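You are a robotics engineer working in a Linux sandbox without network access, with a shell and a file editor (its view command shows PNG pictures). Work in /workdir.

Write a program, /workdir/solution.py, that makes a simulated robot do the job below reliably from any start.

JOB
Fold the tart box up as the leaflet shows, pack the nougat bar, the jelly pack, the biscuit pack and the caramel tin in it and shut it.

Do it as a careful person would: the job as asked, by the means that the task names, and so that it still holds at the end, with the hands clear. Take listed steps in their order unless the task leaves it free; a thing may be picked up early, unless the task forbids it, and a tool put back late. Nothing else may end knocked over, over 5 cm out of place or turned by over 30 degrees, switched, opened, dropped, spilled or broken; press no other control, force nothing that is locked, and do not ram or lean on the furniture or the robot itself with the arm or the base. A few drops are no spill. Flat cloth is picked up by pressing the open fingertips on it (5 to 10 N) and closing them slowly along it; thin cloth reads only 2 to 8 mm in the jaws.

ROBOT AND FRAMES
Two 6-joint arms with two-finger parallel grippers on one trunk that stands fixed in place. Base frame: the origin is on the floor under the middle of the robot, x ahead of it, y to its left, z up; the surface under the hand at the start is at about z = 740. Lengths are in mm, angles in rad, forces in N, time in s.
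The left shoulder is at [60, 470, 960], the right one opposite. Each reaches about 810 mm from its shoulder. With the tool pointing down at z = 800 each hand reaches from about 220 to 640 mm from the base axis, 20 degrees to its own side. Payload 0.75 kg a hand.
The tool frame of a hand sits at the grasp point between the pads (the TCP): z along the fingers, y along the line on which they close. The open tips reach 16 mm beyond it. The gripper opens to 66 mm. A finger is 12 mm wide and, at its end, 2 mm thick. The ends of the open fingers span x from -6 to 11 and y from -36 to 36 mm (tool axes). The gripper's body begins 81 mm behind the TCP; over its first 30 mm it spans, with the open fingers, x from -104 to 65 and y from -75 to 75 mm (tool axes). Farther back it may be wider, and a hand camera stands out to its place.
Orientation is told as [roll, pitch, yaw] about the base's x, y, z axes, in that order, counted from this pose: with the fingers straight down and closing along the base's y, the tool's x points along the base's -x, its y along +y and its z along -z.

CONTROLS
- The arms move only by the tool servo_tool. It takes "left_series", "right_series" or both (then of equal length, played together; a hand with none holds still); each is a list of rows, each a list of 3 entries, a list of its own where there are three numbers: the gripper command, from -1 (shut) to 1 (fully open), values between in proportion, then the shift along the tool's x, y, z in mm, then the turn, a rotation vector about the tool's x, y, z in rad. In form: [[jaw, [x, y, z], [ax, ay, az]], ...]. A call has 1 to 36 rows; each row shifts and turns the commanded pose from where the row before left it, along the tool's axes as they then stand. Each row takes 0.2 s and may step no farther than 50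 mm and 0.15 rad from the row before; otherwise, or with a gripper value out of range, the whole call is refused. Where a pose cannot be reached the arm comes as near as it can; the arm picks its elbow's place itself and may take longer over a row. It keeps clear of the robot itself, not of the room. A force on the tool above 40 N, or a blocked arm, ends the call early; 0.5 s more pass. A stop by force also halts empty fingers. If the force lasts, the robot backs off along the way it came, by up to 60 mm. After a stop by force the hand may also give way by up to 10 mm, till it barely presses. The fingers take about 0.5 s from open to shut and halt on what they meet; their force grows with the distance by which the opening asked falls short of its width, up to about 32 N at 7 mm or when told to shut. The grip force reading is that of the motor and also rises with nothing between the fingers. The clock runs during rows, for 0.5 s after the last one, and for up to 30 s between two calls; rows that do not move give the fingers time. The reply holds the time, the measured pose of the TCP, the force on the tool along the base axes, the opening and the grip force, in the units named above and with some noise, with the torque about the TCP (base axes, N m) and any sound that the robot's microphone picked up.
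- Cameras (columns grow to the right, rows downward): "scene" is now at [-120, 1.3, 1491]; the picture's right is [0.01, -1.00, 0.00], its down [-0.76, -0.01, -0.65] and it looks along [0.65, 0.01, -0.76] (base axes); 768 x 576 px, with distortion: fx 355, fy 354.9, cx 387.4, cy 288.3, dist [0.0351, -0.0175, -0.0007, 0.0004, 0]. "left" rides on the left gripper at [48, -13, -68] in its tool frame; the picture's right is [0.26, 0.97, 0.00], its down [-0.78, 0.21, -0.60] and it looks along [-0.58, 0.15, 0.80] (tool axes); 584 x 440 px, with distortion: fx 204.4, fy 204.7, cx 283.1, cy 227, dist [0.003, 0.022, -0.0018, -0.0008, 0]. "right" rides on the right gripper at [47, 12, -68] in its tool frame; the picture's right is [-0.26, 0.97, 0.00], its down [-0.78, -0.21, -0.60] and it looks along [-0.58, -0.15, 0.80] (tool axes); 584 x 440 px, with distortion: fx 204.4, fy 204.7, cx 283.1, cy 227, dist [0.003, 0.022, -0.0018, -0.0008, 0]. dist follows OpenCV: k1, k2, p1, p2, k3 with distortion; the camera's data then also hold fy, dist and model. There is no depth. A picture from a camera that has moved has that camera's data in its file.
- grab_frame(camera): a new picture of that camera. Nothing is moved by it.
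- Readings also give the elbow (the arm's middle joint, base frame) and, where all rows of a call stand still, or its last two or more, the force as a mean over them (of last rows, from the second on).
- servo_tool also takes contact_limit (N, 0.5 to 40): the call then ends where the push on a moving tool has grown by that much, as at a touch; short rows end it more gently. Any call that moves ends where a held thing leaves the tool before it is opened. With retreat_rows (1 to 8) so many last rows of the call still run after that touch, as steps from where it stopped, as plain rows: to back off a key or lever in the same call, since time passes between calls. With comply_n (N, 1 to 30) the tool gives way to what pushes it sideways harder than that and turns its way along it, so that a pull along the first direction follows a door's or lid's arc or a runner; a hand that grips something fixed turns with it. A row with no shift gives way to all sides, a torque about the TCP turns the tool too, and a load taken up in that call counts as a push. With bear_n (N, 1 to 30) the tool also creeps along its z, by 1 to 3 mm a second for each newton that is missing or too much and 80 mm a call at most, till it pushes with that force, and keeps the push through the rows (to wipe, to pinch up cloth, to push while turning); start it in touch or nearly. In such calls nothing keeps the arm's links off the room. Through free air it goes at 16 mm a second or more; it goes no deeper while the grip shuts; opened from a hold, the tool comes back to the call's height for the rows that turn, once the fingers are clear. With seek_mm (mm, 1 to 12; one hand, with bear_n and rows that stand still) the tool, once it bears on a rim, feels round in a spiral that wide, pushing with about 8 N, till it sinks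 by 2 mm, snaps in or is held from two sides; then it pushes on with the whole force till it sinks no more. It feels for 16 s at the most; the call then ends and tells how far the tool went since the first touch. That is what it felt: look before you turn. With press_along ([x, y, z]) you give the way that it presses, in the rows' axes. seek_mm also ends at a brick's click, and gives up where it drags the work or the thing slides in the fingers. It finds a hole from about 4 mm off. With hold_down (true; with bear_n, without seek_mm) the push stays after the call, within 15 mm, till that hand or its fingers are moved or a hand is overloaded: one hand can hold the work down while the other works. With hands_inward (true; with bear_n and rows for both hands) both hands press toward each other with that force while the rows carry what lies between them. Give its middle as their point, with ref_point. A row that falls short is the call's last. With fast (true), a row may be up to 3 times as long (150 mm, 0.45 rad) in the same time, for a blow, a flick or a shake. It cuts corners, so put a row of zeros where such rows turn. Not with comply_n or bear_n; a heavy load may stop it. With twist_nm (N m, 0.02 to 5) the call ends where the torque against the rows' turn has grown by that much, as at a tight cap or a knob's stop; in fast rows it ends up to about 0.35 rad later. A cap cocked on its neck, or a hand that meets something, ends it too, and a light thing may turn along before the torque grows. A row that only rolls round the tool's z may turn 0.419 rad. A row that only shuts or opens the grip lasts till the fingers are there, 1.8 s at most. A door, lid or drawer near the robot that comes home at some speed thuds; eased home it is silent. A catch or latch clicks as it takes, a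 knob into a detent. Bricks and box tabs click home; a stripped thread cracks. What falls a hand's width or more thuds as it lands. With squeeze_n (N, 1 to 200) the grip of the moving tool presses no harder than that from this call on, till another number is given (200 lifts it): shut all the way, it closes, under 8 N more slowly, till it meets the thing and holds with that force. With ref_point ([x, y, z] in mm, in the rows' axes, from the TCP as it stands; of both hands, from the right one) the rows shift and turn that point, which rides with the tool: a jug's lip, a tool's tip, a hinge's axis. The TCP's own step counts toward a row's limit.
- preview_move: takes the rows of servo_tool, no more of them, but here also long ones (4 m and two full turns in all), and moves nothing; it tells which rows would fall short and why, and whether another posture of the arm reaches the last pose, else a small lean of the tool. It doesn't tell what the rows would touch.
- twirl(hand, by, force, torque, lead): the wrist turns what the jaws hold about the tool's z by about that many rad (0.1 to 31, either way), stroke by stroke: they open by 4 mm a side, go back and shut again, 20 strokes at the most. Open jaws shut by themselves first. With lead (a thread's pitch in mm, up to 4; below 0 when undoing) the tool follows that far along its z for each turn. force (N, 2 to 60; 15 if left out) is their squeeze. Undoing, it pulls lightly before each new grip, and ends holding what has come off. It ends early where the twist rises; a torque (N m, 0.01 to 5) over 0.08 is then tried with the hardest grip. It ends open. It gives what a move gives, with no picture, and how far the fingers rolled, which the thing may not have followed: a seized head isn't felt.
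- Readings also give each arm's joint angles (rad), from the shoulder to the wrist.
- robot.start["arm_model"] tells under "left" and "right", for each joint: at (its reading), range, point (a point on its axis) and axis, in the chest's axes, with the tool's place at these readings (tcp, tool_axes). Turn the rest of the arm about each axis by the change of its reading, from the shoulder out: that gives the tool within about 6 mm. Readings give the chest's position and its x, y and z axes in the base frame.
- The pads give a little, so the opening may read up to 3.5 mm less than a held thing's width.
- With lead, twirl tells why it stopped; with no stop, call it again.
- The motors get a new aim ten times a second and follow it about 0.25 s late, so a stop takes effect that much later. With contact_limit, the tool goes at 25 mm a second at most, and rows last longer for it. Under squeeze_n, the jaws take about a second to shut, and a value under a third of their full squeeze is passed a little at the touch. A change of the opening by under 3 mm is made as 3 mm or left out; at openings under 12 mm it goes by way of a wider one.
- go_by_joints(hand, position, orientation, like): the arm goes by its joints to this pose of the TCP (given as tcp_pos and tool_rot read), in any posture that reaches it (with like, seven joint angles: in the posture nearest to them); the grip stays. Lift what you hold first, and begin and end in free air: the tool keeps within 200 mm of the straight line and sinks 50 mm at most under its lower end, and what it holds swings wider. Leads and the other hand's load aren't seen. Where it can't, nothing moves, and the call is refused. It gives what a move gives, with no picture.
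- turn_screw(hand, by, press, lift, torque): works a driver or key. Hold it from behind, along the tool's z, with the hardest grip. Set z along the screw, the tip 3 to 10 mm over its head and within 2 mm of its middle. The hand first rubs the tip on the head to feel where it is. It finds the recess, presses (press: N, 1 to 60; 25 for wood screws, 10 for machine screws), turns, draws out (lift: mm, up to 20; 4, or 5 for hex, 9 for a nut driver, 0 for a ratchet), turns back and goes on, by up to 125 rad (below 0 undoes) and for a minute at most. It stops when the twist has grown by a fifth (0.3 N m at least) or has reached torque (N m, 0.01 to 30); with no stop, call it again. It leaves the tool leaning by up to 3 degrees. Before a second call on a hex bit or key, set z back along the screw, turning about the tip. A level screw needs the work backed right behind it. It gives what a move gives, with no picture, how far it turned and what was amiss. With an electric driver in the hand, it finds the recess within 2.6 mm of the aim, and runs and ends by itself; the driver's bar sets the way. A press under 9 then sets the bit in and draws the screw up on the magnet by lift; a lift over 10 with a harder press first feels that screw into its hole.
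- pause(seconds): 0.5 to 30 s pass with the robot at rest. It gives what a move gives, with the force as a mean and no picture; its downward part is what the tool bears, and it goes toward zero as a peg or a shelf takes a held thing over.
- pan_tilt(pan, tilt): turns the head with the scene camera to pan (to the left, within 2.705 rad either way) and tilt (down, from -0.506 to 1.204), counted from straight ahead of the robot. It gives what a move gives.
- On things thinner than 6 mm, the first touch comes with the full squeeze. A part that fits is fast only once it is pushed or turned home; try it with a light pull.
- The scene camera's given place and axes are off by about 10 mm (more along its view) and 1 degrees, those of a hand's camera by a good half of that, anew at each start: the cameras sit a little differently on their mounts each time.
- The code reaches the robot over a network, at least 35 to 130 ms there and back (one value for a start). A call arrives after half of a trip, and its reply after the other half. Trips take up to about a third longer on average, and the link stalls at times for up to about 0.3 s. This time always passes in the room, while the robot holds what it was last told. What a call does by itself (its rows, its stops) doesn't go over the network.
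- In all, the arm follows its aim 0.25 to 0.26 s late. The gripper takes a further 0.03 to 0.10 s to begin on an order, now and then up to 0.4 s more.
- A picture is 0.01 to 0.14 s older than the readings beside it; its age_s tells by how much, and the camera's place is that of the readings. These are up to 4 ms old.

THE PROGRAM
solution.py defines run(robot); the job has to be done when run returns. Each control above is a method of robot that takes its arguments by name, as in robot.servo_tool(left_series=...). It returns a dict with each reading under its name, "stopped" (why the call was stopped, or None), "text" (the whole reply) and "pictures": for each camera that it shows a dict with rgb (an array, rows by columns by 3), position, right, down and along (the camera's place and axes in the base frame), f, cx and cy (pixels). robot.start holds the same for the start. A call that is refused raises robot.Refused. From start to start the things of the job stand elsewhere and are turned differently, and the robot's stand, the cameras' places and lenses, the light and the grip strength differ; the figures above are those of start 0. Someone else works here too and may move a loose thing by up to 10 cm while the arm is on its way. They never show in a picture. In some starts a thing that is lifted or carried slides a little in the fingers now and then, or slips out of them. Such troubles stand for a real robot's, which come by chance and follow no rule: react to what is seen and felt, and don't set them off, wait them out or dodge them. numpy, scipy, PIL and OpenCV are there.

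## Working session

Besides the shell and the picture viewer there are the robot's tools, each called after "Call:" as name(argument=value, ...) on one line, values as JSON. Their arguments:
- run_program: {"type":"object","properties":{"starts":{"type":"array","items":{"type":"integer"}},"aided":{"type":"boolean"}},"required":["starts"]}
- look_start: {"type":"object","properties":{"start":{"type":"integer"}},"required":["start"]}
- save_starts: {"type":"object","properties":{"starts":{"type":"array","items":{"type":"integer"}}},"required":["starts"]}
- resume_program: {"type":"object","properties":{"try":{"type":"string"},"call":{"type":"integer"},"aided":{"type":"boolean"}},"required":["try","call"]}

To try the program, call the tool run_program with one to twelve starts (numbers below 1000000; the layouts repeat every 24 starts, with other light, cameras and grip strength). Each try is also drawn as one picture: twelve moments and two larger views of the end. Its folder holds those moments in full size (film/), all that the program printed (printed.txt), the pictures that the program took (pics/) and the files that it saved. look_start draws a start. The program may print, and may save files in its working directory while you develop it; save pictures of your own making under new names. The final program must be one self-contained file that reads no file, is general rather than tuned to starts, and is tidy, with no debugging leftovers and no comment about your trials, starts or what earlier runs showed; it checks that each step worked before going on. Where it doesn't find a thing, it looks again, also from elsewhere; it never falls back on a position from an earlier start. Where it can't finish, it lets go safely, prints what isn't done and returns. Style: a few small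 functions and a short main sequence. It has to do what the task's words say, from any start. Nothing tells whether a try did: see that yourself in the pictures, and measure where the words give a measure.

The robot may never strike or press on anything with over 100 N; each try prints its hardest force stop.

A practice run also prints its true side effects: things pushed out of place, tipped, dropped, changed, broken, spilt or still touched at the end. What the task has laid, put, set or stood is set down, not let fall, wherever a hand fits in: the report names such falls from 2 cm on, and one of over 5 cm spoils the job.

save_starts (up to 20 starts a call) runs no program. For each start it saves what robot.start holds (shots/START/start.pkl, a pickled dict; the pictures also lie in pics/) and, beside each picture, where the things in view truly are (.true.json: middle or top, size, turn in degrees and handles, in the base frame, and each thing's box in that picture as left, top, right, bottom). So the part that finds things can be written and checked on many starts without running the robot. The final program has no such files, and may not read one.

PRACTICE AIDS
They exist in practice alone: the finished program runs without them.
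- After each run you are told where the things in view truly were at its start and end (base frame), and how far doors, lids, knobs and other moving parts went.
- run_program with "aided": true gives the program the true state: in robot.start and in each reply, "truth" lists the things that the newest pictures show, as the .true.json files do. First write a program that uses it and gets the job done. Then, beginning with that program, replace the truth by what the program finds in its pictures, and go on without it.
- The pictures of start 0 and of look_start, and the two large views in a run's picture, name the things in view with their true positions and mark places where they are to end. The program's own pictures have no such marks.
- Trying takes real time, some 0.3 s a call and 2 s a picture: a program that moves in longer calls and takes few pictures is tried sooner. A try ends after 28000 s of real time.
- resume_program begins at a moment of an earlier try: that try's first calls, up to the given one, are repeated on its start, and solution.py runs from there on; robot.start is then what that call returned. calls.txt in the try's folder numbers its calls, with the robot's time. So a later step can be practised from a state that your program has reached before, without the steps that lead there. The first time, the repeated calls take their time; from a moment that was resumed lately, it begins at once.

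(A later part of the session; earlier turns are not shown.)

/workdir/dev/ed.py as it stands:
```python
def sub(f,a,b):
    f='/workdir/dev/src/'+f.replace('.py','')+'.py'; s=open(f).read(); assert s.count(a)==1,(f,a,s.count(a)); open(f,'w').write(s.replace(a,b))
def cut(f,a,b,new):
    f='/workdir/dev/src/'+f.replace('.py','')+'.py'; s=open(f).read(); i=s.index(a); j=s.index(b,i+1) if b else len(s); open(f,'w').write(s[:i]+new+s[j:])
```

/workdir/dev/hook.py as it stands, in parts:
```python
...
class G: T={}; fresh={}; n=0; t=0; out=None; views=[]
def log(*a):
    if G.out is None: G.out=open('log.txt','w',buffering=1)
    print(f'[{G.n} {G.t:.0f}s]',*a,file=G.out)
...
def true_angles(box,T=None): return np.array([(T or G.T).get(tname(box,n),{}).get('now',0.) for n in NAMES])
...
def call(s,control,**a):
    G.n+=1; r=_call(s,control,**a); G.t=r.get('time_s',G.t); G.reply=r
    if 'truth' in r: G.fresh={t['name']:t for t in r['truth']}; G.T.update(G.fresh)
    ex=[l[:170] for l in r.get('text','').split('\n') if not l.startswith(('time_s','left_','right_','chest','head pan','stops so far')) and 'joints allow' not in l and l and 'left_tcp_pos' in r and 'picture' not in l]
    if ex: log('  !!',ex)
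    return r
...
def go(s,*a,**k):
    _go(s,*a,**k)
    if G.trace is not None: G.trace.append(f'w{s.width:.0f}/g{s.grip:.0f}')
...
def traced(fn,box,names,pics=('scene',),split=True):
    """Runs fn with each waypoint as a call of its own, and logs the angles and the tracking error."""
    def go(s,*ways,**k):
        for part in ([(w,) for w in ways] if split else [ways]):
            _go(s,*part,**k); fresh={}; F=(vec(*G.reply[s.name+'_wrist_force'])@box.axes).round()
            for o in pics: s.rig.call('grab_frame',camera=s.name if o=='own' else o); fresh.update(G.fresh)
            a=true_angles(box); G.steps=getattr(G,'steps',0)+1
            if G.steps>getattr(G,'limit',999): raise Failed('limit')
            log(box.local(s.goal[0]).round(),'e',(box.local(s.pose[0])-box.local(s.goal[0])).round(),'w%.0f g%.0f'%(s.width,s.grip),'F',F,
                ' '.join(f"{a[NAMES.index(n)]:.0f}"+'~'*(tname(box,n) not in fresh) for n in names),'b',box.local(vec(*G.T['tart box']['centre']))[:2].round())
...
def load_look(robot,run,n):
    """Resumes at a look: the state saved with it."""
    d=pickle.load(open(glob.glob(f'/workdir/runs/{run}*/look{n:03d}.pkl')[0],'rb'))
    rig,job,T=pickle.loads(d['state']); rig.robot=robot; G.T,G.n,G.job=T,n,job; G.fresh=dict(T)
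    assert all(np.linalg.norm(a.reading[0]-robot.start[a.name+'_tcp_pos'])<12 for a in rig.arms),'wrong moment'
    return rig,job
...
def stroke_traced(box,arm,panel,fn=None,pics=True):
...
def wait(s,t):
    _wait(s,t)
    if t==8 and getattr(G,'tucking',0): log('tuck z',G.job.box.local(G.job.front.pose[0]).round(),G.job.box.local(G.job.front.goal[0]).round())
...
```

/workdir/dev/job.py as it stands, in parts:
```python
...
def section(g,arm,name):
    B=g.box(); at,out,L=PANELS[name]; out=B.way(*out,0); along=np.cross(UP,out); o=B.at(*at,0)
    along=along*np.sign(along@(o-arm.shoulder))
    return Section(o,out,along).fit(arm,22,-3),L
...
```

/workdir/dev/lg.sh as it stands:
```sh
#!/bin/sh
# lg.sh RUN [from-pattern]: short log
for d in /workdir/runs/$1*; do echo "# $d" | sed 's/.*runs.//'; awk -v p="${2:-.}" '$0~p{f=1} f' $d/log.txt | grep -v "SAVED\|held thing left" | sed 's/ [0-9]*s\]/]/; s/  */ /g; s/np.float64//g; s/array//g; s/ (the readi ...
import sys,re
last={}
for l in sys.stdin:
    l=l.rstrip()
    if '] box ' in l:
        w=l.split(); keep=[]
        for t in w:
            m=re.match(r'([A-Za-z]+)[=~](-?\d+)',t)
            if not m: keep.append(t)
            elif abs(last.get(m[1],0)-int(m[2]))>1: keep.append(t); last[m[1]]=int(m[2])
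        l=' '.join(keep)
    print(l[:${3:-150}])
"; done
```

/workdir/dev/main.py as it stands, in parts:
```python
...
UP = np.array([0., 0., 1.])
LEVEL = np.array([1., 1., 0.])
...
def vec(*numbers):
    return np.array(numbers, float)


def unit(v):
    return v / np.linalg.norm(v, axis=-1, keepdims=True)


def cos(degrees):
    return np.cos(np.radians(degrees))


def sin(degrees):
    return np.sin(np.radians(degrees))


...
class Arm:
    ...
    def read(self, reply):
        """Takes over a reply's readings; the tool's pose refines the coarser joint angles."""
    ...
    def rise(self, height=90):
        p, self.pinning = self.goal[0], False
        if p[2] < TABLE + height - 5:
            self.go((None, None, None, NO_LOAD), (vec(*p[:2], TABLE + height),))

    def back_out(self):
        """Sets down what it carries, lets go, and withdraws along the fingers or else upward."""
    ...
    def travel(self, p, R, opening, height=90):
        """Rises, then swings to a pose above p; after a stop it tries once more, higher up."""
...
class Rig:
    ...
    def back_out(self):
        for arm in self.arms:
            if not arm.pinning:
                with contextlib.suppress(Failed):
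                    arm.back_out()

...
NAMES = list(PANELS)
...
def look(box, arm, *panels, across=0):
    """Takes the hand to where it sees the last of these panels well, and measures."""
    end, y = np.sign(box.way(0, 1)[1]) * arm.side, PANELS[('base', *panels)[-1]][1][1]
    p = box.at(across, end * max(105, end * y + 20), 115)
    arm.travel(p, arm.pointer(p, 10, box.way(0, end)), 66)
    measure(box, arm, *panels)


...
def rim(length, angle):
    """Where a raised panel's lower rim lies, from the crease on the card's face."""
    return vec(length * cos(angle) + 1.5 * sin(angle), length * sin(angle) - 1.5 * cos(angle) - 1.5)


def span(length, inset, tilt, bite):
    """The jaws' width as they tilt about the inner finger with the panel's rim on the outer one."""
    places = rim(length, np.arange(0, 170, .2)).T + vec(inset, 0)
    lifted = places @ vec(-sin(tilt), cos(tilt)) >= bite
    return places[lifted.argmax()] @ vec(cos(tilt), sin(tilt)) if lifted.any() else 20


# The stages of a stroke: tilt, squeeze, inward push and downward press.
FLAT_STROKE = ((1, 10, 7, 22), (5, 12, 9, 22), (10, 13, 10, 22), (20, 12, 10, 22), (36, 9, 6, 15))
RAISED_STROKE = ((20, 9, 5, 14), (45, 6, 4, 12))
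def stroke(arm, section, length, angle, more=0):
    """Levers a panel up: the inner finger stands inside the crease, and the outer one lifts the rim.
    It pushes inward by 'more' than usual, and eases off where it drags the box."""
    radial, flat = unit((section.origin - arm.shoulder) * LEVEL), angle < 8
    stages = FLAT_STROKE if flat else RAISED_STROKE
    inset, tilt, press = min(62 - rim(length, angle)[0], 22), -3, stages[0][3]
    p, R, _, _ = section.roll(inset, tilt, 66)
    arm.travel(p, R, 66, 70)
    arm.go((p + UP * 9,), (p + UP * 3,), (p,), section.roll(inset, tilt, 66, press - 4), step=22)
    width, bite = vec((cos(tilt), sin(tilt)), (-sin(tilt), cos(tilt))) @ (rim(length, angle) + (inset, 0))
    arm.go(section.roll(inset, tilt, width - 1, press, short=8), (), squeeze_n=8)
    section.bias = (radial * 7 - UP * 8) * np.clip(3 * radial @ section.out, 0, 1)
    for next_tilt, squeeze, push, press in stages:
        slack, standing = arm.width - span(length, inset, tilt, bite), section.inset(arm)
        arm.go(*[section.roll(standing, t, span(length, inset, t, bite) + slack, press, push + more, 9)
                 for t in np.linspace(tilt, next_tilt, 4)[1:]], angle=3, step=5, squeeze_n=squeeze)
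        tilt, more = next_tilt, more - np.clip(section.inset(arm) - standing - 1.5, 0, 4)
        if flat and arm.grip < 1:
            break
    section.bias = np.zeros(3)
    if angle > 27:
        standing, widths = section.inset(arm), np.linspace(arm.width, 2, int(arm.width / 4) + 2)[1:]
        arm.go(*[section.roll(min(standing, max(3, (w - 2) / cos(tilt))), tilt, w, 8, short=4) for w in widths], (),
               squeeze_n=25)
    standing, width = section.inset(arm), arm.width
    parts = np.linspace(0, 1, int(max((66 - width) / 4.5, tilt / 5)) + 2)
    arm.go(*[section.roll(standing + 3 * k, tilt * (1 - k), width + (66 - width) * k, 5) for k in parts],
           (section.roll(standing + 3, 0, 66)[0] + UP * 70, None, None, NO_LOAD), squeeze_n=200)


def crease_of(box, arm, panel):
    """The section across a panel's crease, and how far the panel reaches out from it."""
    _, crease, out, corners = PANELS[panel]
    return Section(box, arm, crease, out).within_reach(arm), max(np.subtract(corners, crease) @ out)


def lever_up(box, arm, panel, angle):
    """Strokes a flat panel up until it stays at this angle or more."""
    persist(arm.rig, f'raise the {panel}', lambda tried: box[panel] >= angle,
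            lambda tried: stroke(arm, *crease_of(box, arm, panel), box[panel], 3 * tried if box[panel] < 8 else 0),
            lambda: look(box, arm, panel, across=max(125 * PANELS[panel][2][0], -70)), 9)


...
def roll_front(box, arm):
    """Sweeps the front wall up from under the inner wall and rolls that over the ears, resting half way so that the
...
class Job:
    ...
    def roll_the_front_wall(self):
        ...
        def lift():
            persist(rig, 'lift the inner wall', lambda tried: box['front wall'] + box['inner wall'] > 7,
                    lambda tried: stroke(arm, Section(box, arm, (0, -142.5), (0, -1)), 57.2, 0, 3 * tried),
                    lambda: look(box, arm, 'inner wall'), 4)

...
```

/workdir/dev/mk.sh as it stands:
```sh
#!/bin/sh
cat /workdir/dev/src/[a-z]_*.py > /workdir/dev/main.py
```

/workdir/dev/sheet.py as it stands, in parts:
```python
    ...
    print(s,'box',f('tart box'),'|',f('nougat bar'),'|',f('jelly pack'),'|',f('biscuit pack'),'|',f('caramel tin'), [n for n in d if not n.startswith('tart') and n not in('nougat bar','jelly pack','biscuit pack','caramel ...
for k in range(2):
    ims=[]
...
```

Call:
resume_program(try="117_start8", call=178)

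```text
start 8: the program ran to its end; ended at 394 s after 56 calls; force stops 2, the hardest at 47 N; side effects: none; picture: runs/119_start8/film.png
truly, at the start (base frame, mm): tart box middle [411.0, -15.0, 741.0], turned 179.0 degrees; nougat bar middle [474.0, 265.0, 749.0], turned 162.0 degrees; tart box inside top [411.0, -17.0, 743.0], turned 179.0 degrees; jelly pack middle [404.0, 405.0, 749.0], turned -178.0 degrees; biscuit pack middle [661.0, -417.0, 749.0], turned 159.0 degrees; caramel tin middle [392.0, -438.0, 749.0], turned 29.0 degrees; tart box back wall middle [410.0, -132.0, 741.0], turned to -0.0 degrees (shut 90.0, open 0.0); tart box lid middle [408.0, -244.0, 741.0], turned to 0.0 degrees (shut 90.0, open 0.0); tart box right back ear middle [298.0, -131.0, 741.0], turned to 0.0 degrees (shut 90.0, open 0.0); tart box right lid wing middle [306.0, -247.0, 741.0], turned to 0.0 degrees (shut 90.0, open 0.0); tart box left lid wing middle [510.0, -249.0, 741.0], turned to 0.0 degrees (shut 90.0, open 0.0); tart box left back ear middle [522.0, -133.0, 741.0], turned to 0.0 degrees (shut 90.0, open 0.0); tart box lid flap middle [407.0, -352.0, 741.0], turned to 0.0 degrees (shut 90.0, open 0.0); tart box right side middle [299.0, -14.0, 741.0], turned to 0.0 degrees (shut 90.0, open 0.0); tart box right front ear middle [300.0, 104.0, 741.0], turned to -0.0 degrees (shut 90.0, open 0.0); tart box wall top middle [413.0, 131.0, 741.0], turned to -0.0 degrees (shut 90.0, open 0.0)
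truly, at the end (base frame, mm): tart box middle [423.0, 93.0, 742.0], turned -180.0 degrees; nougat bar middle [477.0, 482.0, 749.0], turned -164.0 degrees; tart box inside top [423.0, 92.0, 743.0], turned -180.0 degrees; jelly pack middle [392.0, 436.0, 749.0], turned -137.0 degrees; biscuit pack middle [486.0, -514.0, 749.0], turned 148.0 degrees; caramel tin middle [397.0, -443.0, 749.0], turned 28.0 degrees; tart box lid middle [424.0, -136.0, 741.0], turned to 0.0 degrees (shut 90.0, open 0.0); tart box back wall middle [424.0, -24.0, 741.0], turned to -0.0 degrees (shut 90.0, open 0.0); tart box left lid wing middle [526.0, -138.0, 742.0], turned to 0.1 degrees (shut 90.0, open 0.0); tart box right back ear middle [329.0, -24.0, 766.0], turned to -1.1 degrees (shut 90.0, open 0.0); tart box right lid wing middle [323.0, -140.0, 742.0], turned to 0.1 degrees (shut 90.0, open 0.0); tart box left back ear middle [535.0, -22.0, 742.0], turned to 0.1 degrees (shut 90.0, open 0.0); tart box left front ear middle [534.0, 212.0, 742.0], turned to 0.0 degrees (shut 90.0, open 0.0); tart box lid flap middle [425.0, -243.0, 742.0], turned to 0.0 degrees (shut 90.0, open 0.0); tart box front wall middle [422.0, 211.0, 742.0], turned to 0.0 degrees (shut 90.0, open 0.0); tart box left side middle [535.0, 94.0, 742.0], turned to 0.6 degrees (shut 90.0, open 0.0)
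truly, parts that move: tart box back wall turns from 90 (shut) to 0 (open) degrees: -0 at the start, -0 to -0 on the way, -0 at the end; tart box lid turns from 90 (shut) to 0 (open) degrees: 0 at the start, 0 to 0 on the way, 0 at the end; tart box right back ear turns from 90 (shut) to 0 (open) degrees: 0 at the start, -1.1 to 0 on the way, -1.1 at the end; tart box right lid wing turns from 90 (shut) to 0 (open) degrees: 0 at the start, 0 to 0.1 on the way, 0.1 at the end; tart box left lid wing turns from 90 (shut) to 0 (open) degrees: 0 at the start, 0 to 0.1 on the way, 0.1 at the end; tart box left back ear turns from 90 (shut) to 0 (open) degrees: 0 at the start, 0 to 0.1 on the way, 0.1 at the end; tart box lid flap turns from 90 (shut) to 0 (open) degrees: 0 at the start, 0 to 0 on the way, 0 at the end; tart box right side turns from 90 (shut) to 0 (open) degrees: 0 at the start, 0 to 73.8 on the way, 73.8 at the end
```

```bash
cd /workdir; sh dev/lg.sh 119 . 300
```

```text
119_start8
[179] e left [-0. -1. 0.]
[189] 22 10 s:w56.2 i4.3 g8 F17,12 | 10:w56.0 i4.9 g9 F20,17 | 13:w55.8 i4.9 g13 F18,18 | 16:w55.7 i6.0 g16 F15,19 | 20:w55.7 i5.8 g20 F-8,30 | 24:w55.7 i5.7 g19 F-10,32 | 28:w51.5 i2.7 g16 F-1,32
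[190] e left [-1. -2. -2.]
[192] see 432 86 270 E 3 -3 -0.9
[203] 30 10 s:w60.3 i9.3 g5 F19,13 | 10:w60.0 i9.7 g9 F22,24 | 13:w59.8 i9.8 g13 F24,23 | 16:w59.8 i9.7 g17 F7,38 | 20:w59.8 i9.6 g19 F-3,32 | 24:w59.8 i9.6 g20 F-5,34 | 28:w59.5 i9.6 g33 F5,39
[206] see 431 87 270 E 2 -2 -0.7
[213] !! ['stopped in row 2 (left hand): the force on the tool passed its limit at 40 N
[216] 30 4 s:w60.2 i8.0 g6 F18,10 | 10:w59.8 i8.3 g9 F14,25 | 13:w59.8 i8.3 g13 F13,26 | 16:w59.7 i8.0 g16 F-13,35 | stopped in row 2 (left hand): the force
[219] e left [ 0. 0. -2.]
[221] see 432 87 270 E 3 -2 -0.8
[222] e left [-1. 2. 1.]
[226] !! ['stopped in row 2 (left hand): the force on the tool passed its limit at 47 N
[229] 36 10 s:w60.2 i8.2 g9 F16,10 | 10:w59.8 i8.7 g8 F23,31 | stopped in row 2 (left hand): the force
[232] e left [1. 1. 0.]
[234] see 432 87 270 E 3 -2 -0.8
```

```bash
cd /workdir; cat > solution.py <<'E'
import sys; sys.path.insert(0,'/workdir/dev')
from hook import *
def run(robot):
    rig,job=load_look(robot,'117_start8',178); box=job.box
    main.FLAT_STROKE=((1, 12, 7, 22), (5, 16, 8, 23), (10, 19, 8, 23), (20, 17, 8, 23), (36, 11, 6, 16))
    stroke_traced(box,job.front,'far side'); look(box,job.front,'far side',across=125)
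E
python3 -c "import solution"
```

```text
(no output)
```

Call:
resume_program(try="117_start8", call=178, aided=true)

```text
start 8: the program ran to its end; ended at 332 s after 17 calls; force stops 0; side effects: tart box lid is still touched; picture: runs/120_start8/film.png
truly, at the start (base frame, mm): tart box middle [411.0, -15.0, 741.0], turned 179.0 degrees; nougat bar middle [474.0, 265.0, 749.0], turned 162.0 degrees; tart box inside top [411.0, -17.0, 743.0], turned 179.0 degrees; jelly pack middle [404.0, 405.0, 749.0], turned -178.0 degrees; biscuit pack middle [661.0, -417.0, 749.0], turned 159.0 degrees; caramel tin middle [392.0, -438.0, 749.0], turned 29.0 degrees; tart box back wall middle [410.0, -132.0, 741.0], turned to -0.0 degrees (shut 90.0, open 0.0); tart box lid middle [408.0, -244.0, 741.0], turned to 0.0 degrees (shut 90.0, open 0.0); tart box right back ear middle [298.0, -131.0, 741.0], turned to 0.0 degrees (shut 90.0, open 0.0); tart box right lid wing middle [306.0, -247.0, 741.0], turned to 0.0 degrees (shut 90.0, open 0.0); tart box left lid wing middle [510.0, -249.0, 741.0], turned to 0.0 degrees (shut 90.0, open 0.0); tart box left back ear middle [522.0, -133.0, 741.0], turned to 0.0 degrees (shut 90.0, open 0.0); tart box lid flap middle [407.0, -352.0, 741.0], turned to 0.0 degrees (shut 90.0, open 0.0); tart box right side middle [299.0, -14.0, 741.0], turned to 0.0 degrees (shut 90.0, open 0.0); tart box right front ear middle [300.0, 104.0, 741.0], turned to -0.0 degrees (shut 90.0, open 0.0); tart box wall top middle [413.0, 131.0, 741.0], turned to -0.0 degrees (shut 90.0, open 0.0)
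truly, at the end (base frame, mm): tart box middle [422.0, 94.0, 742.0], turned -179.0 degrees; nougat bar middle [477.0, 482.0, 749.0], turned -164.0 degrees; tart box inside top [422.0, 92.0, 743.0], turned -179.0 degrees; jelly pack middle [392.0, 436.0, 749.0], turned -137.0 degrees; biscuit pack middle [486.0, -514.0, 749.0], turned 148.0 degrees; caramel tin middle [397.0, -443.0, 749.0], turned 28.0 degrees; tart box lid middle [424.0, -135.0, 741.0], turned to 0.0 degrees (shut 90.0, open 0.0); tart box back wall middle [423.0, -23.0, 741.0], turned to -0.0 degrees (shut 90.0, open 0.0); tart box left lid wing middle [526.0, -138.0, 742.0], turned to 0.1 degrees (shut 90.0, open 0.0); tart box right back ear middle [329.0, -23.0, 766.0], turned to -1.1 degrees (shut 90.0, open 0.0); tart box right lid wing middle [322.0, -139.0, 742.0], turned to 0.1 degrees (shut 90.0, open 0.0); tart box left back ear middle [535.0, -22.0, 742.0], turned to 0.1 degrees (shut 90.0, open 0.0); tart box left front ear middle [533.0, 213.0, 742.0], turned to 0.0 degrees (shut 90.0, open 0.0); tart box lid flap middle [425.0, -242.0, 742.0], turned to 0.0 degrees (shut 90.0, open 0.0); tart box left side middle [534.0, 95.0, 742.0], turned to 0.0 degrees (shut 90.0, open 0.0); tart box front wall middle [421.0, 211.0, 742.0], turned to 0.1 degrees (shut 90.0, open 0.0)
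truly, parts that move: tart box back wall turns from 90 (shut) to 0 (open) degrees: -0 at the start, -0 to -0 on the way, -0 at the end; tart box lid turns from 90 (shut) to 0 (open) degrees: 0 at the start, 0 to 0 on the way, 0 at the end; tart box right back ear turns from 90 (shut) to 0 (open) degrees: 0 at the start, -1.1 to 0 on the way, -1.1 at the end; tart box right lid wing turns from 90 (shut) to 0 (open) degrees: 0 at the start, 0 to 0.1 on the way, 0.1 at the end; tart box left lid wing turns from 90 (shut) to 0 (open) degrees: 0 at the start, 0 to 0.1 on the way, 0.1 at the end; tart box left back ear turns from 90 (shut) to 0 (open) degrees: 0 at the start, 0 to 0.1 on the way, 0.1 at the end; tart box lid flap turns from 90 (shut) to 0 (open) degrees: 0 at the start, 0 to 0 on the way, 0 at the end; tart box right side turns from 90 (shut) to 0 (open) degrees: 0 at the start, 0 to 73.8 on the way, 73.8 at the end
```

```bash
cd /workdir; sh dev/lg.sh 120 . 300
```

```text
120_start8
[179] e left [-0. -1. 0.]
[181] in -10.5,4.2 out 53.6,0.6 along -0.8 tilt -3.2 g0 F [-23. -14. 24.] 0.0
[183] in -4.8,3.2 out 52.4,0.6 along -1.7 tilt -2.6 g6 F [17. 10. 12.] 0.0
[185] in -5.0,3.5 out 52.0,4.4 along -1.9 tilt 0.9 g10 F [ 7. -2. 18.] 4.0
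[187] in -4.3,3.7 out 50.5,7.9 along -2.3 tilt 4.3 g16 F [16. 1. 19.] 7.8
[189] in -3.7,3.6 out 42.1,10.9 along -2.1 tilt 9.0 g0 F [10. -4. 20.] 0.0
[191] in -6.5,73.0 out 59.4,72.6 along 2.1 tilt -0.3 g0 F [ 3. 2. -5.] 0.0
[193] e left [-1. -3. -2.]
[195] see 432 88 270 fs3(0)
```

```bash
cd /workdir; python3 - <<'E'
import cv2,glob,numpy as np
fs=sorted(glob.glob('runs/118_start8/pics/*left.png'))
ims=[cv2.rotate(cv2.imread(f),cv2.ROTATE_180) for f in fs]
a=[cv2.resize(ims[k][130:290,150:450],None,fx=2.5,fy=2.5,interpolation=cv2.INTER_CUBIC) for k in (1,2,5,6)]
cv2.imwrite('view/a.png',np.vstack([np.hstack(a[:2]),np.hstack(a[2:])]))
E
```

```text
(no output)
```

View /workdir/view/a.png

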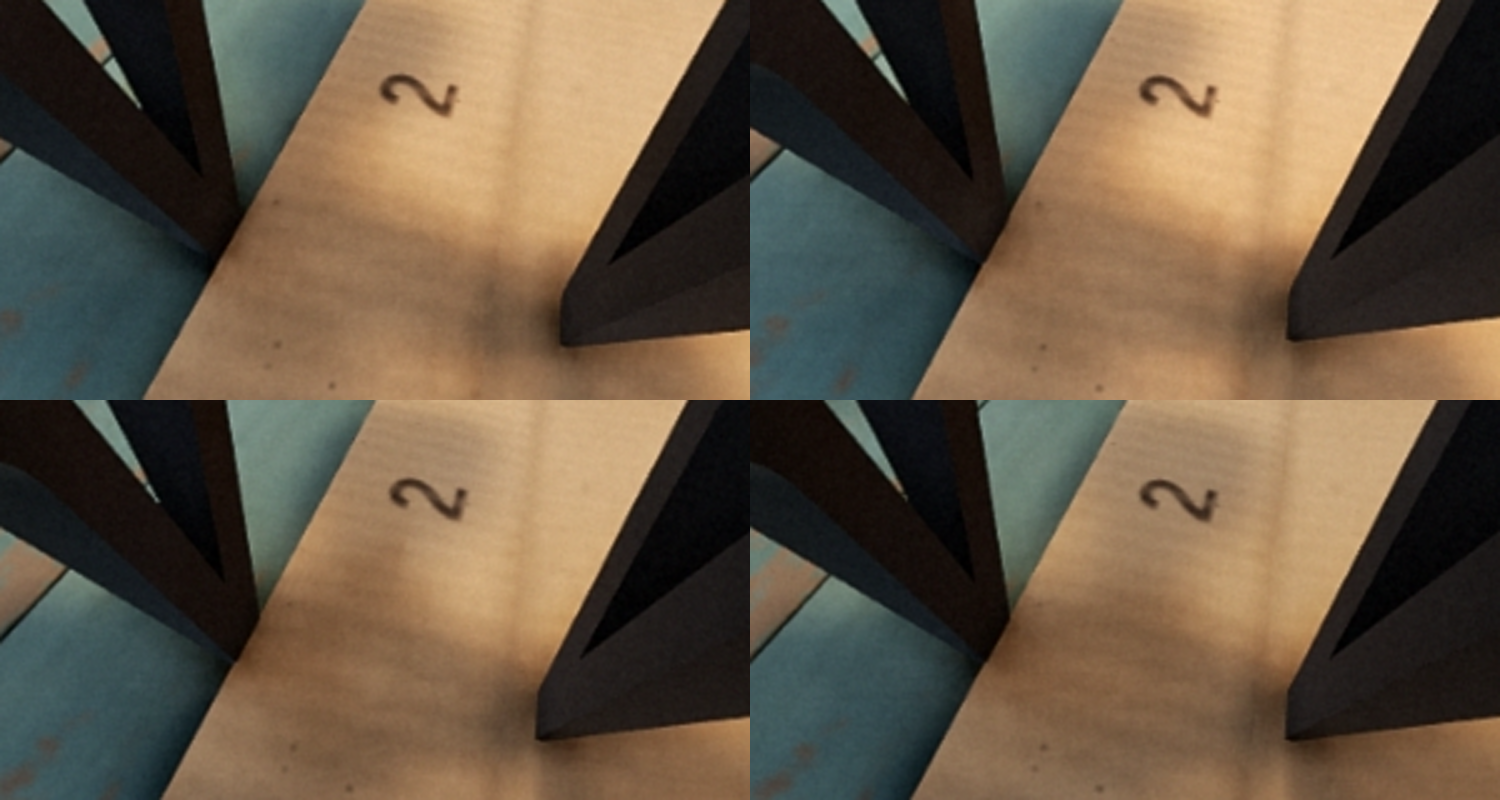

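```bash
cd /workdir; cat > solution.py <<'E'
import sys; sys.path.insert(0,'/workdir/dev')
from hook import *
def probe(job,t0,sq,push,top=6.5,press=22):
    box,arm=job.box,job.front; S,length=crease_of(box,arm,'far side'); out=[]
    def ang(): job.rig.call('grab_frame',camera=arm.name); return true_angles(box)[NAMES.index('far side')]
    inset,tilt=10.5,t0; p,R,_,_=S.roll(inset,tilt,66); dz=UP*max(0,66*sin(-t0)-3); p=p+dz; arm.travel(p,R,66,70)
    def roll(i,t,*a,**k):
        w=list(S.roll(i,t,*a,**k)); w[0]=w[0]+UP*max(0,a[0]*sin(-t)-3); return w
    arm.go((p+UP*9,),(p+UP*3,),(p,),roll(inset,tilt,66,18),step=22)
    width,bite=vec((cos(-3),sin(-3)),(-sin(-3),cos(-3)))@(rim(length,0)+(inset,0))
    arm.go(roll(inset,tilt,width-1,22,3,short=8),(),squeeze_n=min(8,sq))
    radial=unit((S.origin-arm.shoulder)*LEVEL); S.bias=(radial*7-UP*8)
    try:
        slack,standing=arm.width-span(length,inset,-3,bite),S.inset(arm); out.append('w%.1f i%.1f'%(arm.width,standing))
        arm.go(*[roll(standing,t,span(length,inset,max(t,-3),bite)+slack,press,push,9) for t in np.linspace(tilt,top,5)[1:]],angle=4,step=5,squeeze_n=sq)
        for k in range(5):
            out.append('w%.1f g%.0f a%.1f'%(arm.width,arm.grip,ang()))
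            if arm.grip<2: break
            job.rig.wait(1.5)
        S.bias=np.zeros(3); arm.go(S.roll(S.inset(arm),3,66,5),(),squeeze_n=200); arm.rise()
    except Failed as e: out.append(str(e)[:40]); arm.back_out()
    log(t0,sq,push,'|',' | '.join(out)); look(box,arm,across=100)
def run(robot):
    rig,job=load_look(robot,'117_start8',178); box=job.box
    for v in ((-3,6,8),(-3,9,8),(-3,12,8),(-3,16,8),(-3,22,8),(-6,9,8),(-6,13,8),(-3,12,2),(-3,16,2)): probe(job,*v)
E
python3 -c "import solution"
```

```text
(no output)
```

Call:
resume_program(try="117_start8", call=178, aided=true)

```text
start 8: the program ran to its end; ended at 520 s after 162 calls; force stops 0; side effects: tart box lid is still touched; picture: runs/121_start8/film.png
truly, at the start (base frame, mm): tart box middle [411.0, -15.0, 741.0], turned 179.0 degrees; nougat bar middle [474.0, 265.0, 749.0], turned 162.0 degrees; tart box inside top [411.0, -17.0, 743.0], turned 179.0 degrees; jelly pack middle [404.0, 405.0, 749.0], turned -178.0 degrees; biscuit pack middle [661.0, -417.0, 749.0], turned 159.0 degrees; caramel tin middle [392.0, -438.0, 749.0], turned 29.0 degrees; tart box back wall middle [410.0, -132.0, 741.0], turned to -0.0 degrees (shut 90.0, open 0.0); tart box lid middle [408.0, -244.0, 741.0], turned to 0.0 degrees (shut 90.0, open 0.0); tart box right back ear middle [298.0, -131.0, 741.0], turned to 0.0 degrees (shut 90.0, open 0.0); tart box right lid wing middle [306.0, -247.0, 741.0], turned to 0.0 degrees (shut 90.0, open 0.0); tart box left lid wing middle [510.0, -249.0, 741.0], turned to 0.0 degrees (shut 90.0, open 0.0); tart box left back ear middle [522.0, -133.0, 741.0], turned to 0.0 degrees (shut 90.0, open 0.0); tart box lid flap middle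 [407.0, -352.0, 741.0], turned to 0.0 degrees (shut 90.0, open 0.0); tart box right side middle [299.0, -14.0, 741.0], turned to 0.0 degrees (shut 90.0, open 0.0); tart box right front ear middle [300.0, 104.0, 741.0], turned to -0.0 degrees (shut 90.0, open 0.0); tart box wall top middle [413.0, 131.0, 741.0], turned to -0.0 degrees (shut 90.0, open 0.0)
truly, at the end (base frame, mm): tart box middle [384.0, 72.0, 741.0], turned -172.0 degrees; nougat bar middle [477.0, 482.0, 749.0], turned -164.0 degrees; tart box inside top [384.0, 70.0, 743.0], turned -172.0 degrees; jelly pack middle [392.0, 436.0, 749.0], turned -137.0 degrees; biscuit pack middle [486.0, -514.0, 749.0], turned 148.0 degrees; caramel tin middle [397.0, -443.0, 749.0], turned 28.0 degrees; tart box back wall middle [401.0, -44.0, 741.0], turned to -0.0 degrees (shut 90.0, open 0.0); tart box lid middle [417.0, -155.0, 741.0], turned to 0.0 degrees (shut 90.0, open 0.0); tart box left back ear middle [512.0, -28.0, 742.0], turned to 0.1 degrees (shut 90.0, open 0.0); tart box left lid wing middle [518.0, -144.0, 742.0], turned to 0.1 degrees (shut 90.0, open 0.0); tart box right back ear middle [307.0, -57.0, 766.0], turned to -1.1 degrees (shut 90.0, open 0.0); tart box left front ear middle [478.0, 204.0, 742.0], turned to 0.1 degrees (shut 90.0, open 0.0); tart box right lid wing middle [316.0, -173.0, 742.0], turned to 0.1 degrees (shut 90.0, open 0.0); tart box front wall middle [367.0, 188.0, 742.0], turned to 0.1 degrees (shut 90.0, open 0.0); tart box left side middle [495.0, 88.0, 742.0], turned to 0.0 degrees (shut 90.0, open 0.0); tart box wall top middle [363.0, 216.0, 742.0], turned to 0.1 degrees (shut 90.0, open 0.0)
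truly, parts that move: tart box back wall turns from 90 (shut) to 0 (open) degrees: -0 at the start, -0 to -0 on the way, -0 at the end; tart box lid turns from 90 (shut) to 0 (open) degrees: 0 at the start, 0 to 0 on the way, 0 at the end; tart box right back ear turns from 90 (shut) to 0 (open) degrees: 0 at the start, -1.1 to 0 on the way, -1.1 at the end; tart box right lid wing turns from 90 (shut) to 0 (open) degrees: 0 at the start, 0 to 0.1 on the way, 0.1 at the end; tart box left lid wing turns from 90 (shut) to 0 (open) degrees: 0 at the start, 0 to 0.1 on the way, 0.1 at the end; tart box left back ear turns from 90 (shut) to 0 (open) degrees: 0 at the start, 0 to 0.1 on the way, 0.1 at the end; tart box lid flap turns from 90 (shut) to 0 (open) degrees: 0 at the start, 0 to 0 on the way, 0 at the end; tart box right side turns from 90 (shut) to 0 (open) degrees: 0 at the start, 0 to 73.8 on the way, 73.8 at the end
```

```bash
cd /workdir; sh dev/lg.sh 121 . 300 | grep -v " e left"
```

```text
121_start8
[194] -3 6 8 | w57.3 i5.7 | w56.8 g7 a10.1 | w56.8 g7 a10.1 | w56.8 g6 a10.1 | w56.8 g7 a10.1 | w56.8 g7 a10.1
[197] see 433 86 269
[213] -3 9 8 | w58.2 i6.9 | w56.3 g9 a10.0 | w56.3 g9 a10.0 | w56.3 g9 a10.0 | w56.3 g9 a10.0 | w56.3 g9 a10.0
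[216] see 430 85 270
[232] -3 12 8 | w59.7 i8.4 | w58.6 g10 a10.1 | w58.6 g10 a10.2 | w58.6 g10 a10.2 | w58.6 g10 a10.2 | w58.6 g10 a10.2
[235] see 427 84 271
[251] -3 16 8 | w58.1 i6.9 | w51.8 g9 a9.1 | w51.8 g8 a9.2 | w51.7 g8 a9.2 | w51.7 g8 a9.2 | w51.7 g7 a9.2
[254] see 423 82 272
[270] -3 22 8 | w58.9 i7.6 | w54.1 g12 a9.8 | w54.1 g12 a9.9 | w53.9 g12 a9.9 | w53.9 g12 a9.9 | w53.9 g12 a10.0
[273] see 419 80 273
[289] -6 9 8 | w54.1 i3.3 | w47.2 g7 a8.5 | w47.2 g6 a8.6 | w47.2 g6 a8.6 | w47.0 g7 a8.6 | w47.0 g7 a8.6
[292] see 408 75 274
[299] -6 13 8 | w55.8 i4.9 | w46.1 g0 a-0.0
[302] see 396 68 276
[318] -3 12 2 | w59.0 i7.8 | w56.0 g10 a9.9 | w56.0 g10 a10.0 | w55.8 g10 a10.0 | w55.8 g10 a10.1 | w55.8 g10 a10.1
[321] see 394 67 277
[337] -3 16 2 | w60.5 i8.3 | w56.2 g15 a10.2 | w56.0 g15 a10.3 | w56.0 g15 a10.3 | w55.8 g15 a10.4 | w55.8 g14 a10.4
[340] see 393 66 277
```

```bash
cd /workdir; python3 - <<'E'
s=open('solution.py').read()
s=s.replace("np.linspace(tilt,top,5)[1:]","np.linspace(tilt,top,int((top-tilt)/2.4)+2)[1:]").replace("for k in range(5)","for k in range(2)")
s=s.replace("((-3,6,8),(-3,9,8),(-3,12,8),(-3,16,8),(-3,22,8),(-6,9,8),(-6,13,8),(-3,12,2),(-3,16,2))","((-3,6,3,9),(-3,9,3,9),(-3,12,3,9),(-3,6,8,9),(-3,9,3,12),(-3,12,3,12),(-3,9,3,20))")
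s=s.replace("log(t0,sq,push,","log(t0,sq,push,top,").replace("look(box,arm,across=100)","look(box,arm,'far side',across=125)")
open('solution.py','w').write(s)
E
python3 -c "import solution"
```

```text
(no output)
```

Call:
resume_program(try="117_start8", call=178, aided=true)

```text
start 8: the program ran to its end; ended at 434 s after 88 calls; force stops 0; side effects: tart box lid is still touched; picture: runs/122_start8/film.png
truly, at the start (base frame, mm): tart box middle [411.0, -15.0, 741.0], turned 179.0 degrees; nougat bar middle [474.0, 265.0, 749.0], turned 162.0 degrees; tart box inside top [411.0, -17.0, 743.0], turned 179.0 degrees; jelly pack middle [404.0, 405.0, 749.0], turned -178.0 degrees; biscuit pack middle [661.0, -417.0, 749.0], turned 159.0 degrees; caramel tin middle [392.0, -438.0, 749.0], turned 29.0 degrees; tart box back wall middle [410.0, -132.0, 741.0], turned to -0.0 degrees (shut 90.0, open 0.0); tart box lid middle [408.0, -244.0, 741.0], turned to 0.0 degrees (shut 90.0, open 0.0); tart box right back ear middle [298.0, -131.0, 741.0], turned to 0.0 degrees (shut 90.0, open 0.0); tart box right lid wing middle [306.0, -247.0, 741.0], turned to 0.0 degrees (shut 90.0, open 0.0); tart box left lid wing middle [510.0, -249.0, 741.0], turned to 0.0 degrees (shut 90.0, open 0.0); tart box left back ear middle [522.0, -133.0, 741.0], turned to 0.0 degrees (shut 90.0, open 0.0); tart box lid flap middle [407.0, -352.0, 741.0], turned to 0.0 degrees (shut 90.0, open 0.0); tart box right side middle [299.0, -14.0, 741.0], turned to 0.0 degrees (shut 90.0, open 0.0); tart box right front ear middle [300.0, 104.0, 741.0], turned to -0.0 degrees (shut 90.0, open 0.0); tart box wall top middle [413.0, 131.0, 741.0], turned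 to -0.0 degrees (shut 90.0, open 0.0)
truly, at the end (base frame, mm): tart box middle [417.0, 91.0, 741.0], turned -177.0 degrees; nougat bar middle [477.0, 482.0, 749.0], turned -164.0 degrees; tart box inside top [417.0, 89.0, 743.0], turned -177.0 degrees; jelly pack middle [392.0, 436.0, 749.0], turned -137.0 degrees; biscuit pack middle [486.0, -514.0, 749.0], turned 148.0 degrees; caramel tin middle [397.0, -443.0, 749.0], turned 28.0 degrees; tart box lid middle [427.0, -138.0, 741.0], turned to 0.0 degrees (shut 90.0, open 0.0); tart box back wall middle [422.0, -26.0, 741.0], turned to -0.0 degrees (shut 90.0, open 0.0); tart box right back ear middle [328.0, -30.0, 766.0], turned to -1.1 degrees (shut 90.0, open 0.0); tart box left lid wing middle [529.0, -137.0, 742.0], turned to 0.1 degrees (shut 90.0, open 0.0); tart box right lid wing middle [325.0, -146.0, 742.0], turned to 0.1 degrees (shut 90.0, open 0.0); tart box left front ear middle [523.0, 213.0, 747.0], turned to 0.0 degrees (shut 90.0, open 0.0); tart box left back ear middle [533.0, -21.0, 747.0], turned to 0.0 degrees (shut 90.0, open 0.0); tart box lid flap middle [432.0, -246.0, 742.0], turned to 0.0 degrees (shut 90.0, open 0.0); tart box left side middle [528.0, 96.0, 747.0], turned to 12.5 degrees (shut 90.0, open 0.0); tart box front wall middle [411.0, 208.0, 742.0], turned to 0.0 degrees (shut 90.0, open 0.0)
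truly, parts that move: tart box back wall turns from 90 (shut) to 0 (open) degrees: -0 at the start, -0 to -0 on the way, -0 at the end; tart box lid turns from 90 (shut) to 0 (open) degrees: 0 at the start, 0 to 0 on the way, 0 at the end; tart box right back ear turns from 90 (shut) to 0 (open) degrees: 0 at the start, -1.1 to 0 on the way, -1.1 at the end; tart box right lid wing turns from 90 (shut) to 0 (open) degrees: 0 at the start, 0 to 0.1 on the way, 0.1 at the end; tart box left lid wing turns from 90 (shut) to 0 (open) degrees: 0 at the start, 0 to 0.1 on the way, 0.1 at the end; tart box left back ear turns from 90 (shut) to 0 (open) degrees: 0 at the start, 0 to 0.1 on the way, 0 at the end; tart box lid flap turns from 90 (shut) to 0 (open) degrees: 0 at the start, 0 to 0 on the way, 0 at the end; tart box right side turns from 90 (shut) to 0 (open) degrees: 0 at the start, 0 to 73.8 on the way, 73.8 at the end
```

```bash
cd /workdir; sh dev/lg.sh 122 . 300 | grep -v " e left"
```

```text
122_start8
[185] -3 6 3 9 | w57.3 i5.7 | w48.8 g0 a0.0
[188] see 434 87 269 fs5(0)
[198] -3 9 3 9 | w59.8 i7.2 | w58.7 g8 a13.3 | w58.7 g8 a13.4
[201] see 434 87 269 fs3(0)
[211] -3 12 3 9 | w58.6 i7.7 | w57.8 g10 a13.3 | w57.6 g9 a13.7
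[214] see 434 87 270 fs3(0)
[224] -3 6 8 9 | w58.6 i8.7 | w57.4 g5 a13.0 | w57.4 g6 a13.0
[227] see 431 86 270 fs2
[237] -3 9 3 12 | w57.8 i6.8 | w57.0 g7 a16.6 | w57.0 g6 a16.7
[240] see 431 86 270 fs4
[250] -3 12 3 12 | w57.1 i7.8 | w54.9 g10 a18.8 | w54.9 g10 a18.9
[253] see 428 86 271 fs6
[263] -3 9 3 20 | w58.7 i7.6 | w55.5 g5 a30.7 | w55.5 g6 a30.8
[266] see 427 85 272 fs14
```

```bash
cd /workdir/dev; cat > e5.py <<'E'
from ed import *
sub('g_moves',"FLAT_STROKE = ((1, 10, 7, 22), (5, 12, 9, 22), (10, 13, 10, 22), (20, 12, 10, 22), (36, 9, 6, 15))","FLAT_STROKE = ((22, 10, 3, 22), (36, 9, 4, 15))")
sub('g_moves','''    It pushes inward by 'more' than usual, and eases off where it drags the box."""''','''    It pushes inward by 'more' than usual."""''')
sub('g_moves',"section.roll(inset, tilt, width - 1, press, short=8)","section.roll(inset, tilt, width - 1, press, 3, 8)")
sub('g_moves',"""press, push + more, 9)
                 for t in np.linspace(tilt, next_tilt, 4)[1:]], angle=3, step=5, squeeze_n=squeeze)
        tilt, more = next_tilt, more - np.clip(section.inset(arm) - standing - 1.5, 0, 4)
""","""press, push + more, 11)
                 for t in np.linspace(tilt, next_tilt, (next_tilt - tilt) * 2 // 5 + 1)[1:]], angle=4, step=5, squeeze_n=squeeze)
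        tilt = next_tilt
""")
sub('g_moves',"3 * tried if box[panel] < 8 else 0","min(2 * tried, 6) if box[panel] < 8 else 0")
sub('z_main',"57.2, 0, 3 * tried)","57.2, 0, 2 * tried)")
E
python3 e5.py; sh mk.sh; cd ..; cat > solution.py <<'E'
import sys; sys.path.insert(0,'/workdir/dev')
from hook import *
def run(robot):
    rig,job=load_look(robot,'117_start11',346); box=job.box
    try: traced(lambda:roll_front(box,job.front),box,['front wall','wall top','inner wall','near front ear','far front ear'],pics=('scene',))
    except Failed as e: log(e)
E
python3 -c "import solution"
```

```text
(no output)
```

Call:
resume_program(try="117_start11", call=346, aided=true)

```text
start 11: the program ran to its end; ended at 724 s after 90 calls; force stops 0; side effects: tart box is still touched; tart box front is still touched; tart box roll is still touched; tart box inner is still touched; picture: runs/123_start11/film.png
truly, at the start (base frame, mm): tart box middle [364.0, 1.0, 741.0], turned -150.0 degrees; nougat bar middle [649.0, 242.0, 749.0], turned -46.0 degrees; tart box inside top [365.0, -1.0, 743.0], turned -150.0 degrees; jelly pack middle [344.0, 315.0, 749.0], turned 61.0 degrees; biscuit pack middle [291.0, -323.0, 749.0], turned 0.0 degrees; caramel tin middle [387.0, -412.0, 749.0], turned -37.0 degrees; tart box front wall middle [306.0, 103.0, 741.0], turned to -0.0 degrees (shut 90.0, open 0.0); tart box wall top middle [291.0, 128.0, 741.0], turned to -0.0 degrees (shut 90.0, open 0.0); tart box inner wall middle [277.0, 152.0, 741.0], turned to 0.0 degrees (shut 90.0, open 0.0); tart box left front ear middle [403.0, 158.0, 741.0], turned to -0.0 degrees (shut 90.0, open 0.0); tart box right front ear middle [208.0, 47.0, 741.0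], turned to -0.0 degrees (shut 90.0, open 0.0); tart box left side middle [461.0, 56.0, 741.0], turned to 0.0 degrees (shut 90.0, open 0.0); tart box right lid wing middle [391.0, -252.0, 741.0], turned to 0.0 degrees (shut 90.0, open 0.0); tart box right back ear middle [325.0, -156.0, 741.0], turned to 0.0 degrees (shut 90.0, open 0.0); tart box lid middle [478.0, -198.0, 741.0], turned to 0.0 degrees (shut 90.0, open 0.0); tart box back wall middle [422.0, -101.0, 741.0], turned to -0.0 degrees (shut 90.0, open 0.0)
truly, at the end (base frame, mm): tart box middle [408.0, 90.0, 741.0], turned -176.0 degrees; nougat bar middle [480.0, 384.0, 749.0], turned -36.0 degrees; tart box inside top [408.0, 88.0, 743.0], turned -176.0 degrees; jelly pack middle [366.0, 383.0, 749.0], turned 73.0 degrees; biscuit pack middle [372.0, -488.0, 749.0], turned -31.0 degrees; caramel tin middle [489.0, -445.0, 749.0], turned -17.0 degrees; tart box inner wall middle [403.0, 166.0, 786.0], turned to 124.1 degrees (shut 90.0, open 0.0); tart box front wall middle [401.0, 184.0, 767.0], turned to 82.6 degrees (shut 90.0, open 0.0); tart box wall top middle [401.0, 188.0, 796.0], turned to 2.8 degrees (shut 90.0, open 0.0); tart box left front ear middle [458.0, 182.0, 766.0], turned to 89.4 degrees (shut 90.0, open 0.0); tart box right front ear middle [345.0, 174.0, 767.0], turned to 89.2 degrees (shut 90.0, open 0.0); tart box left back ear middle [471.0, 7.0, 766.0], turned to 92.9 degrees (shut 90.0, open 0.0); tart box right back ear middle [356.0, -3.0, 767.0], turned to 89.7 degrees (shut 90.0, open 0.0); tart box back wall middle [416.0, -27.0, 741.0], turned to 0.0 degrees (shut 90.0, open 0.0); tart box left side middle [493.0, 96.0, 767.0], turned to 91.9 degrees (shut 90.0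, open 0.0); tart box right side middle [322.0, 84.0, 767.0], turned to 89.8 degrees (shut 90.0, open 0.0)
truly, parts that move: tart box front wall turns from 90 (shut) to 0 (open) degrees: -0 at the start, -0.1 to 90.5 on the way, 82.6 at the end; tart box wall top turns from 90 (shut) to 0 (open) degrees: -0 at the start, -0 to 20.4 on the way, 2.8 at the end; tart box inner wall turns from 90 (shut) to 0 (open) degrees: 0 at the start, 0 to 124.1 on the way, 124.1 at the end; tart box left front ear turns from 90 (shut) to 0 (open) degrees: -0 at the start, -73.7 to 151.2 on the way, 89.4 at the end; tart box right front ear turns from 90 (shut) to 0 (open) degrees: -0 at the start, -36.2 to 146.6 on the way, 89.2 at the end; tart box left side turns from 90 (shut) to 0 (open) degrees: 0 at the start, 0 to 159.4 on the way, 91.9 at the end; tart box right lid wing turns from 90 (shut) to 0 (open) degrees: 0 at the start, 0 to 0.1 on the way, 0.1 at the end; tart box right back ear turns from 90 (shut) to 0 (open) degrees: 0 at the start, -36.1 to 151.5 on the way, 89.7 at the end
```

```bash
cd /workdir; sh dev/lg.sh 123 . 300 | grep -v " e left" | sed 's/\. */ /g; s/\[ */[/g; s/^\[[0-9]*\] //' | awk 'NR>12'
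```

```text
[-0 -120 83 ] e [1 -2 1 ] w0 g26 F [-6 -6 4 ] 54 11 36 87 90 b [-6 -4 ]
[0 -120 82 ] e [1 -0 2 ] w8 g0 F [-3 -4 4 ] 59 9 34 87 90 b [-6 -4 ]
[-0 -121 81 ] e [1 1 2 ] w15 g0 F [-6 -4 3 ] 62 9 32 87 90 b [-6 -4 ]
[-0 -122 80 ] e [-1 0 -1 ] w22 g0 F [-2 -3 3 ] 65 8 31 88 90 b [-6 -4 ]
[-0 -123 79 ] e [-1 -0 -0 ] w29 g0 F [0 0 3 ] 67 7 30 88 90 b [-6 -4 ]
[-0 -124 78 ] e [-2 -1 -1 ] w36 g0 F [2 -0 4 ] 68 7 29 88 90 b [-6 -4 ]
[-0 -125 77 ] e [0 -0 1 ] w43 g0 F [-7 -4 3 ] 70 6 28 88 90 b [-6 -4 ]
[-0 -126 76 ] e [1 -0 2 ] w51 g0 F [-4 -4 2 ] 72 6 28 88 90 b [-6 -4 ]
[-0 -127 75 ] e [-1 -1 0 ] w58 g0 F [2 -0 4 ] 73 6 28 88 90 b [-6 -4 ]
[-0 -109 77 ] e [-0 -2 -2 ] w58 g0 F [-6 -5 1 ] 83 6 28 89 90 b [-6 -4 ]
[0 -94 69 ] e [2 -0 1 ] w58 g0 F [-3 -3 4 ] 90 9 32 90 90 b [-6 -4 ]
[-0 -84 56 ] e [0 -2 1 ] w52 g1 F [2 -1 6 ] 90 15 44 90 90 b [-6 -4 ]
[-0 -81 46 ] e [0 1 3 ] w48 g2 F [3 2 7 ] 90 19 58 90 90 b [-6 -4 ]
[-0 -81 40 ] e [0 1 2 ] w41 g2 F [-3 -3 7 ] 88 20 81 89 90 b [-6 -4 ]
[-0 -83 36 ] e [0 0 3 ] w35 g1 F [-1 -1 -0 ] 90 17 98 90 90 b [-6 -4 ]
[-0 -82 32 ] e [-0 -1 1 ] w32 g1 F [-5 -4 4 ] 89 17 119 90 90 b [-6 -4 ]
[-0 -79 26 ] e [-0 -0 -0 ] w38 g0 F [-5 -4 5 ] 87 14 123 89 90 b [-6 -4 ]
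[-0 -76 19 ] e [-1 -2 -0 ] w42 g2 F [-6 -6 4 ] 81 12 112 89 90 b [-6 -4 ]
[-0 -81 14 ] e [-1 2 1 ] w38 g30 F [7 12 10 ] 82 2 124 89 90 b [-6 -4 ]
[-0 -85 15 ] e [-3 5 -1 ] w38 g28 F [7 18 -11 ] 82 3 124 89 89 b [-8 -6 ]
[-0 -87 16 ] e [-5 4 -1 ] w38 g28 F [8 18 -12 ] 82 3 124 89 89 b [-10 -9 ]
[-0 -87 13 ] e [-5 4 2 ] w38 g27 F [-2 7 6 ] 82 3 124 89 89 b [-10 -9 ]
[-0 -87 13 ] e [-5 4 2 ] w38 g28 F [-3 7 8 ] 82 3 124 89 89 b [-10 -9 ]
[-0 -87 13 ] e [-5 4 2 ] w38 g28 F [-3 8 7 ] 82 3 124 89 89 b [-10 -9 ]
[-0 -87 13 ] e [-5 4 1 ] w38 g27 F [-2 7 7 ] 82 3 124 89 89 b [-10 -9 ]
[-0 -87 13 ] e [-5 4 1 ] w38 g27 F [-3 8 7 ] 82 3 124 89 89 b [-10 -9 ]
[-0 -87 13 ] e [-5 4 1 ] w38 g28 F [-4 7 7 ] 83 3 124 89 89 b [-10 -9 ]
[-0 -87 13 ] e [-5 4 1 ] w38 g28 F [-4 7 8 ] 83 3 124 89 89 b [-10 -9 ]
[-0 -87 13 ] e [-5 4 1 ] w38 g27 F [-4 9 6 ] 83 3 124 89 89 b [-10 -9 ]
[-0 -87 13 ] e [-5 4 1 ] w38 g27 F [-3 8 7 ] 83 3 124 89 89 b [-10 -9 ]
[-0 -87 13 ] e [-5 4 1 ] w38 g28 F [-4 8 7 ] 83 3 124 89 89 b [-10 -9 ]
[-0 -87 13 ] e [-5 4 1 ] w38 g28 F [-5 8 7 ] 83 3 124 89 89 b [-10 -9 ]
[-0 -87 13 ] e [-5 4 1 ] w38 g27 F [-4 7 7 ] 83 3 124 89 89 b [-10 -9 ]
the inner wall does not lie against the front wall
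```

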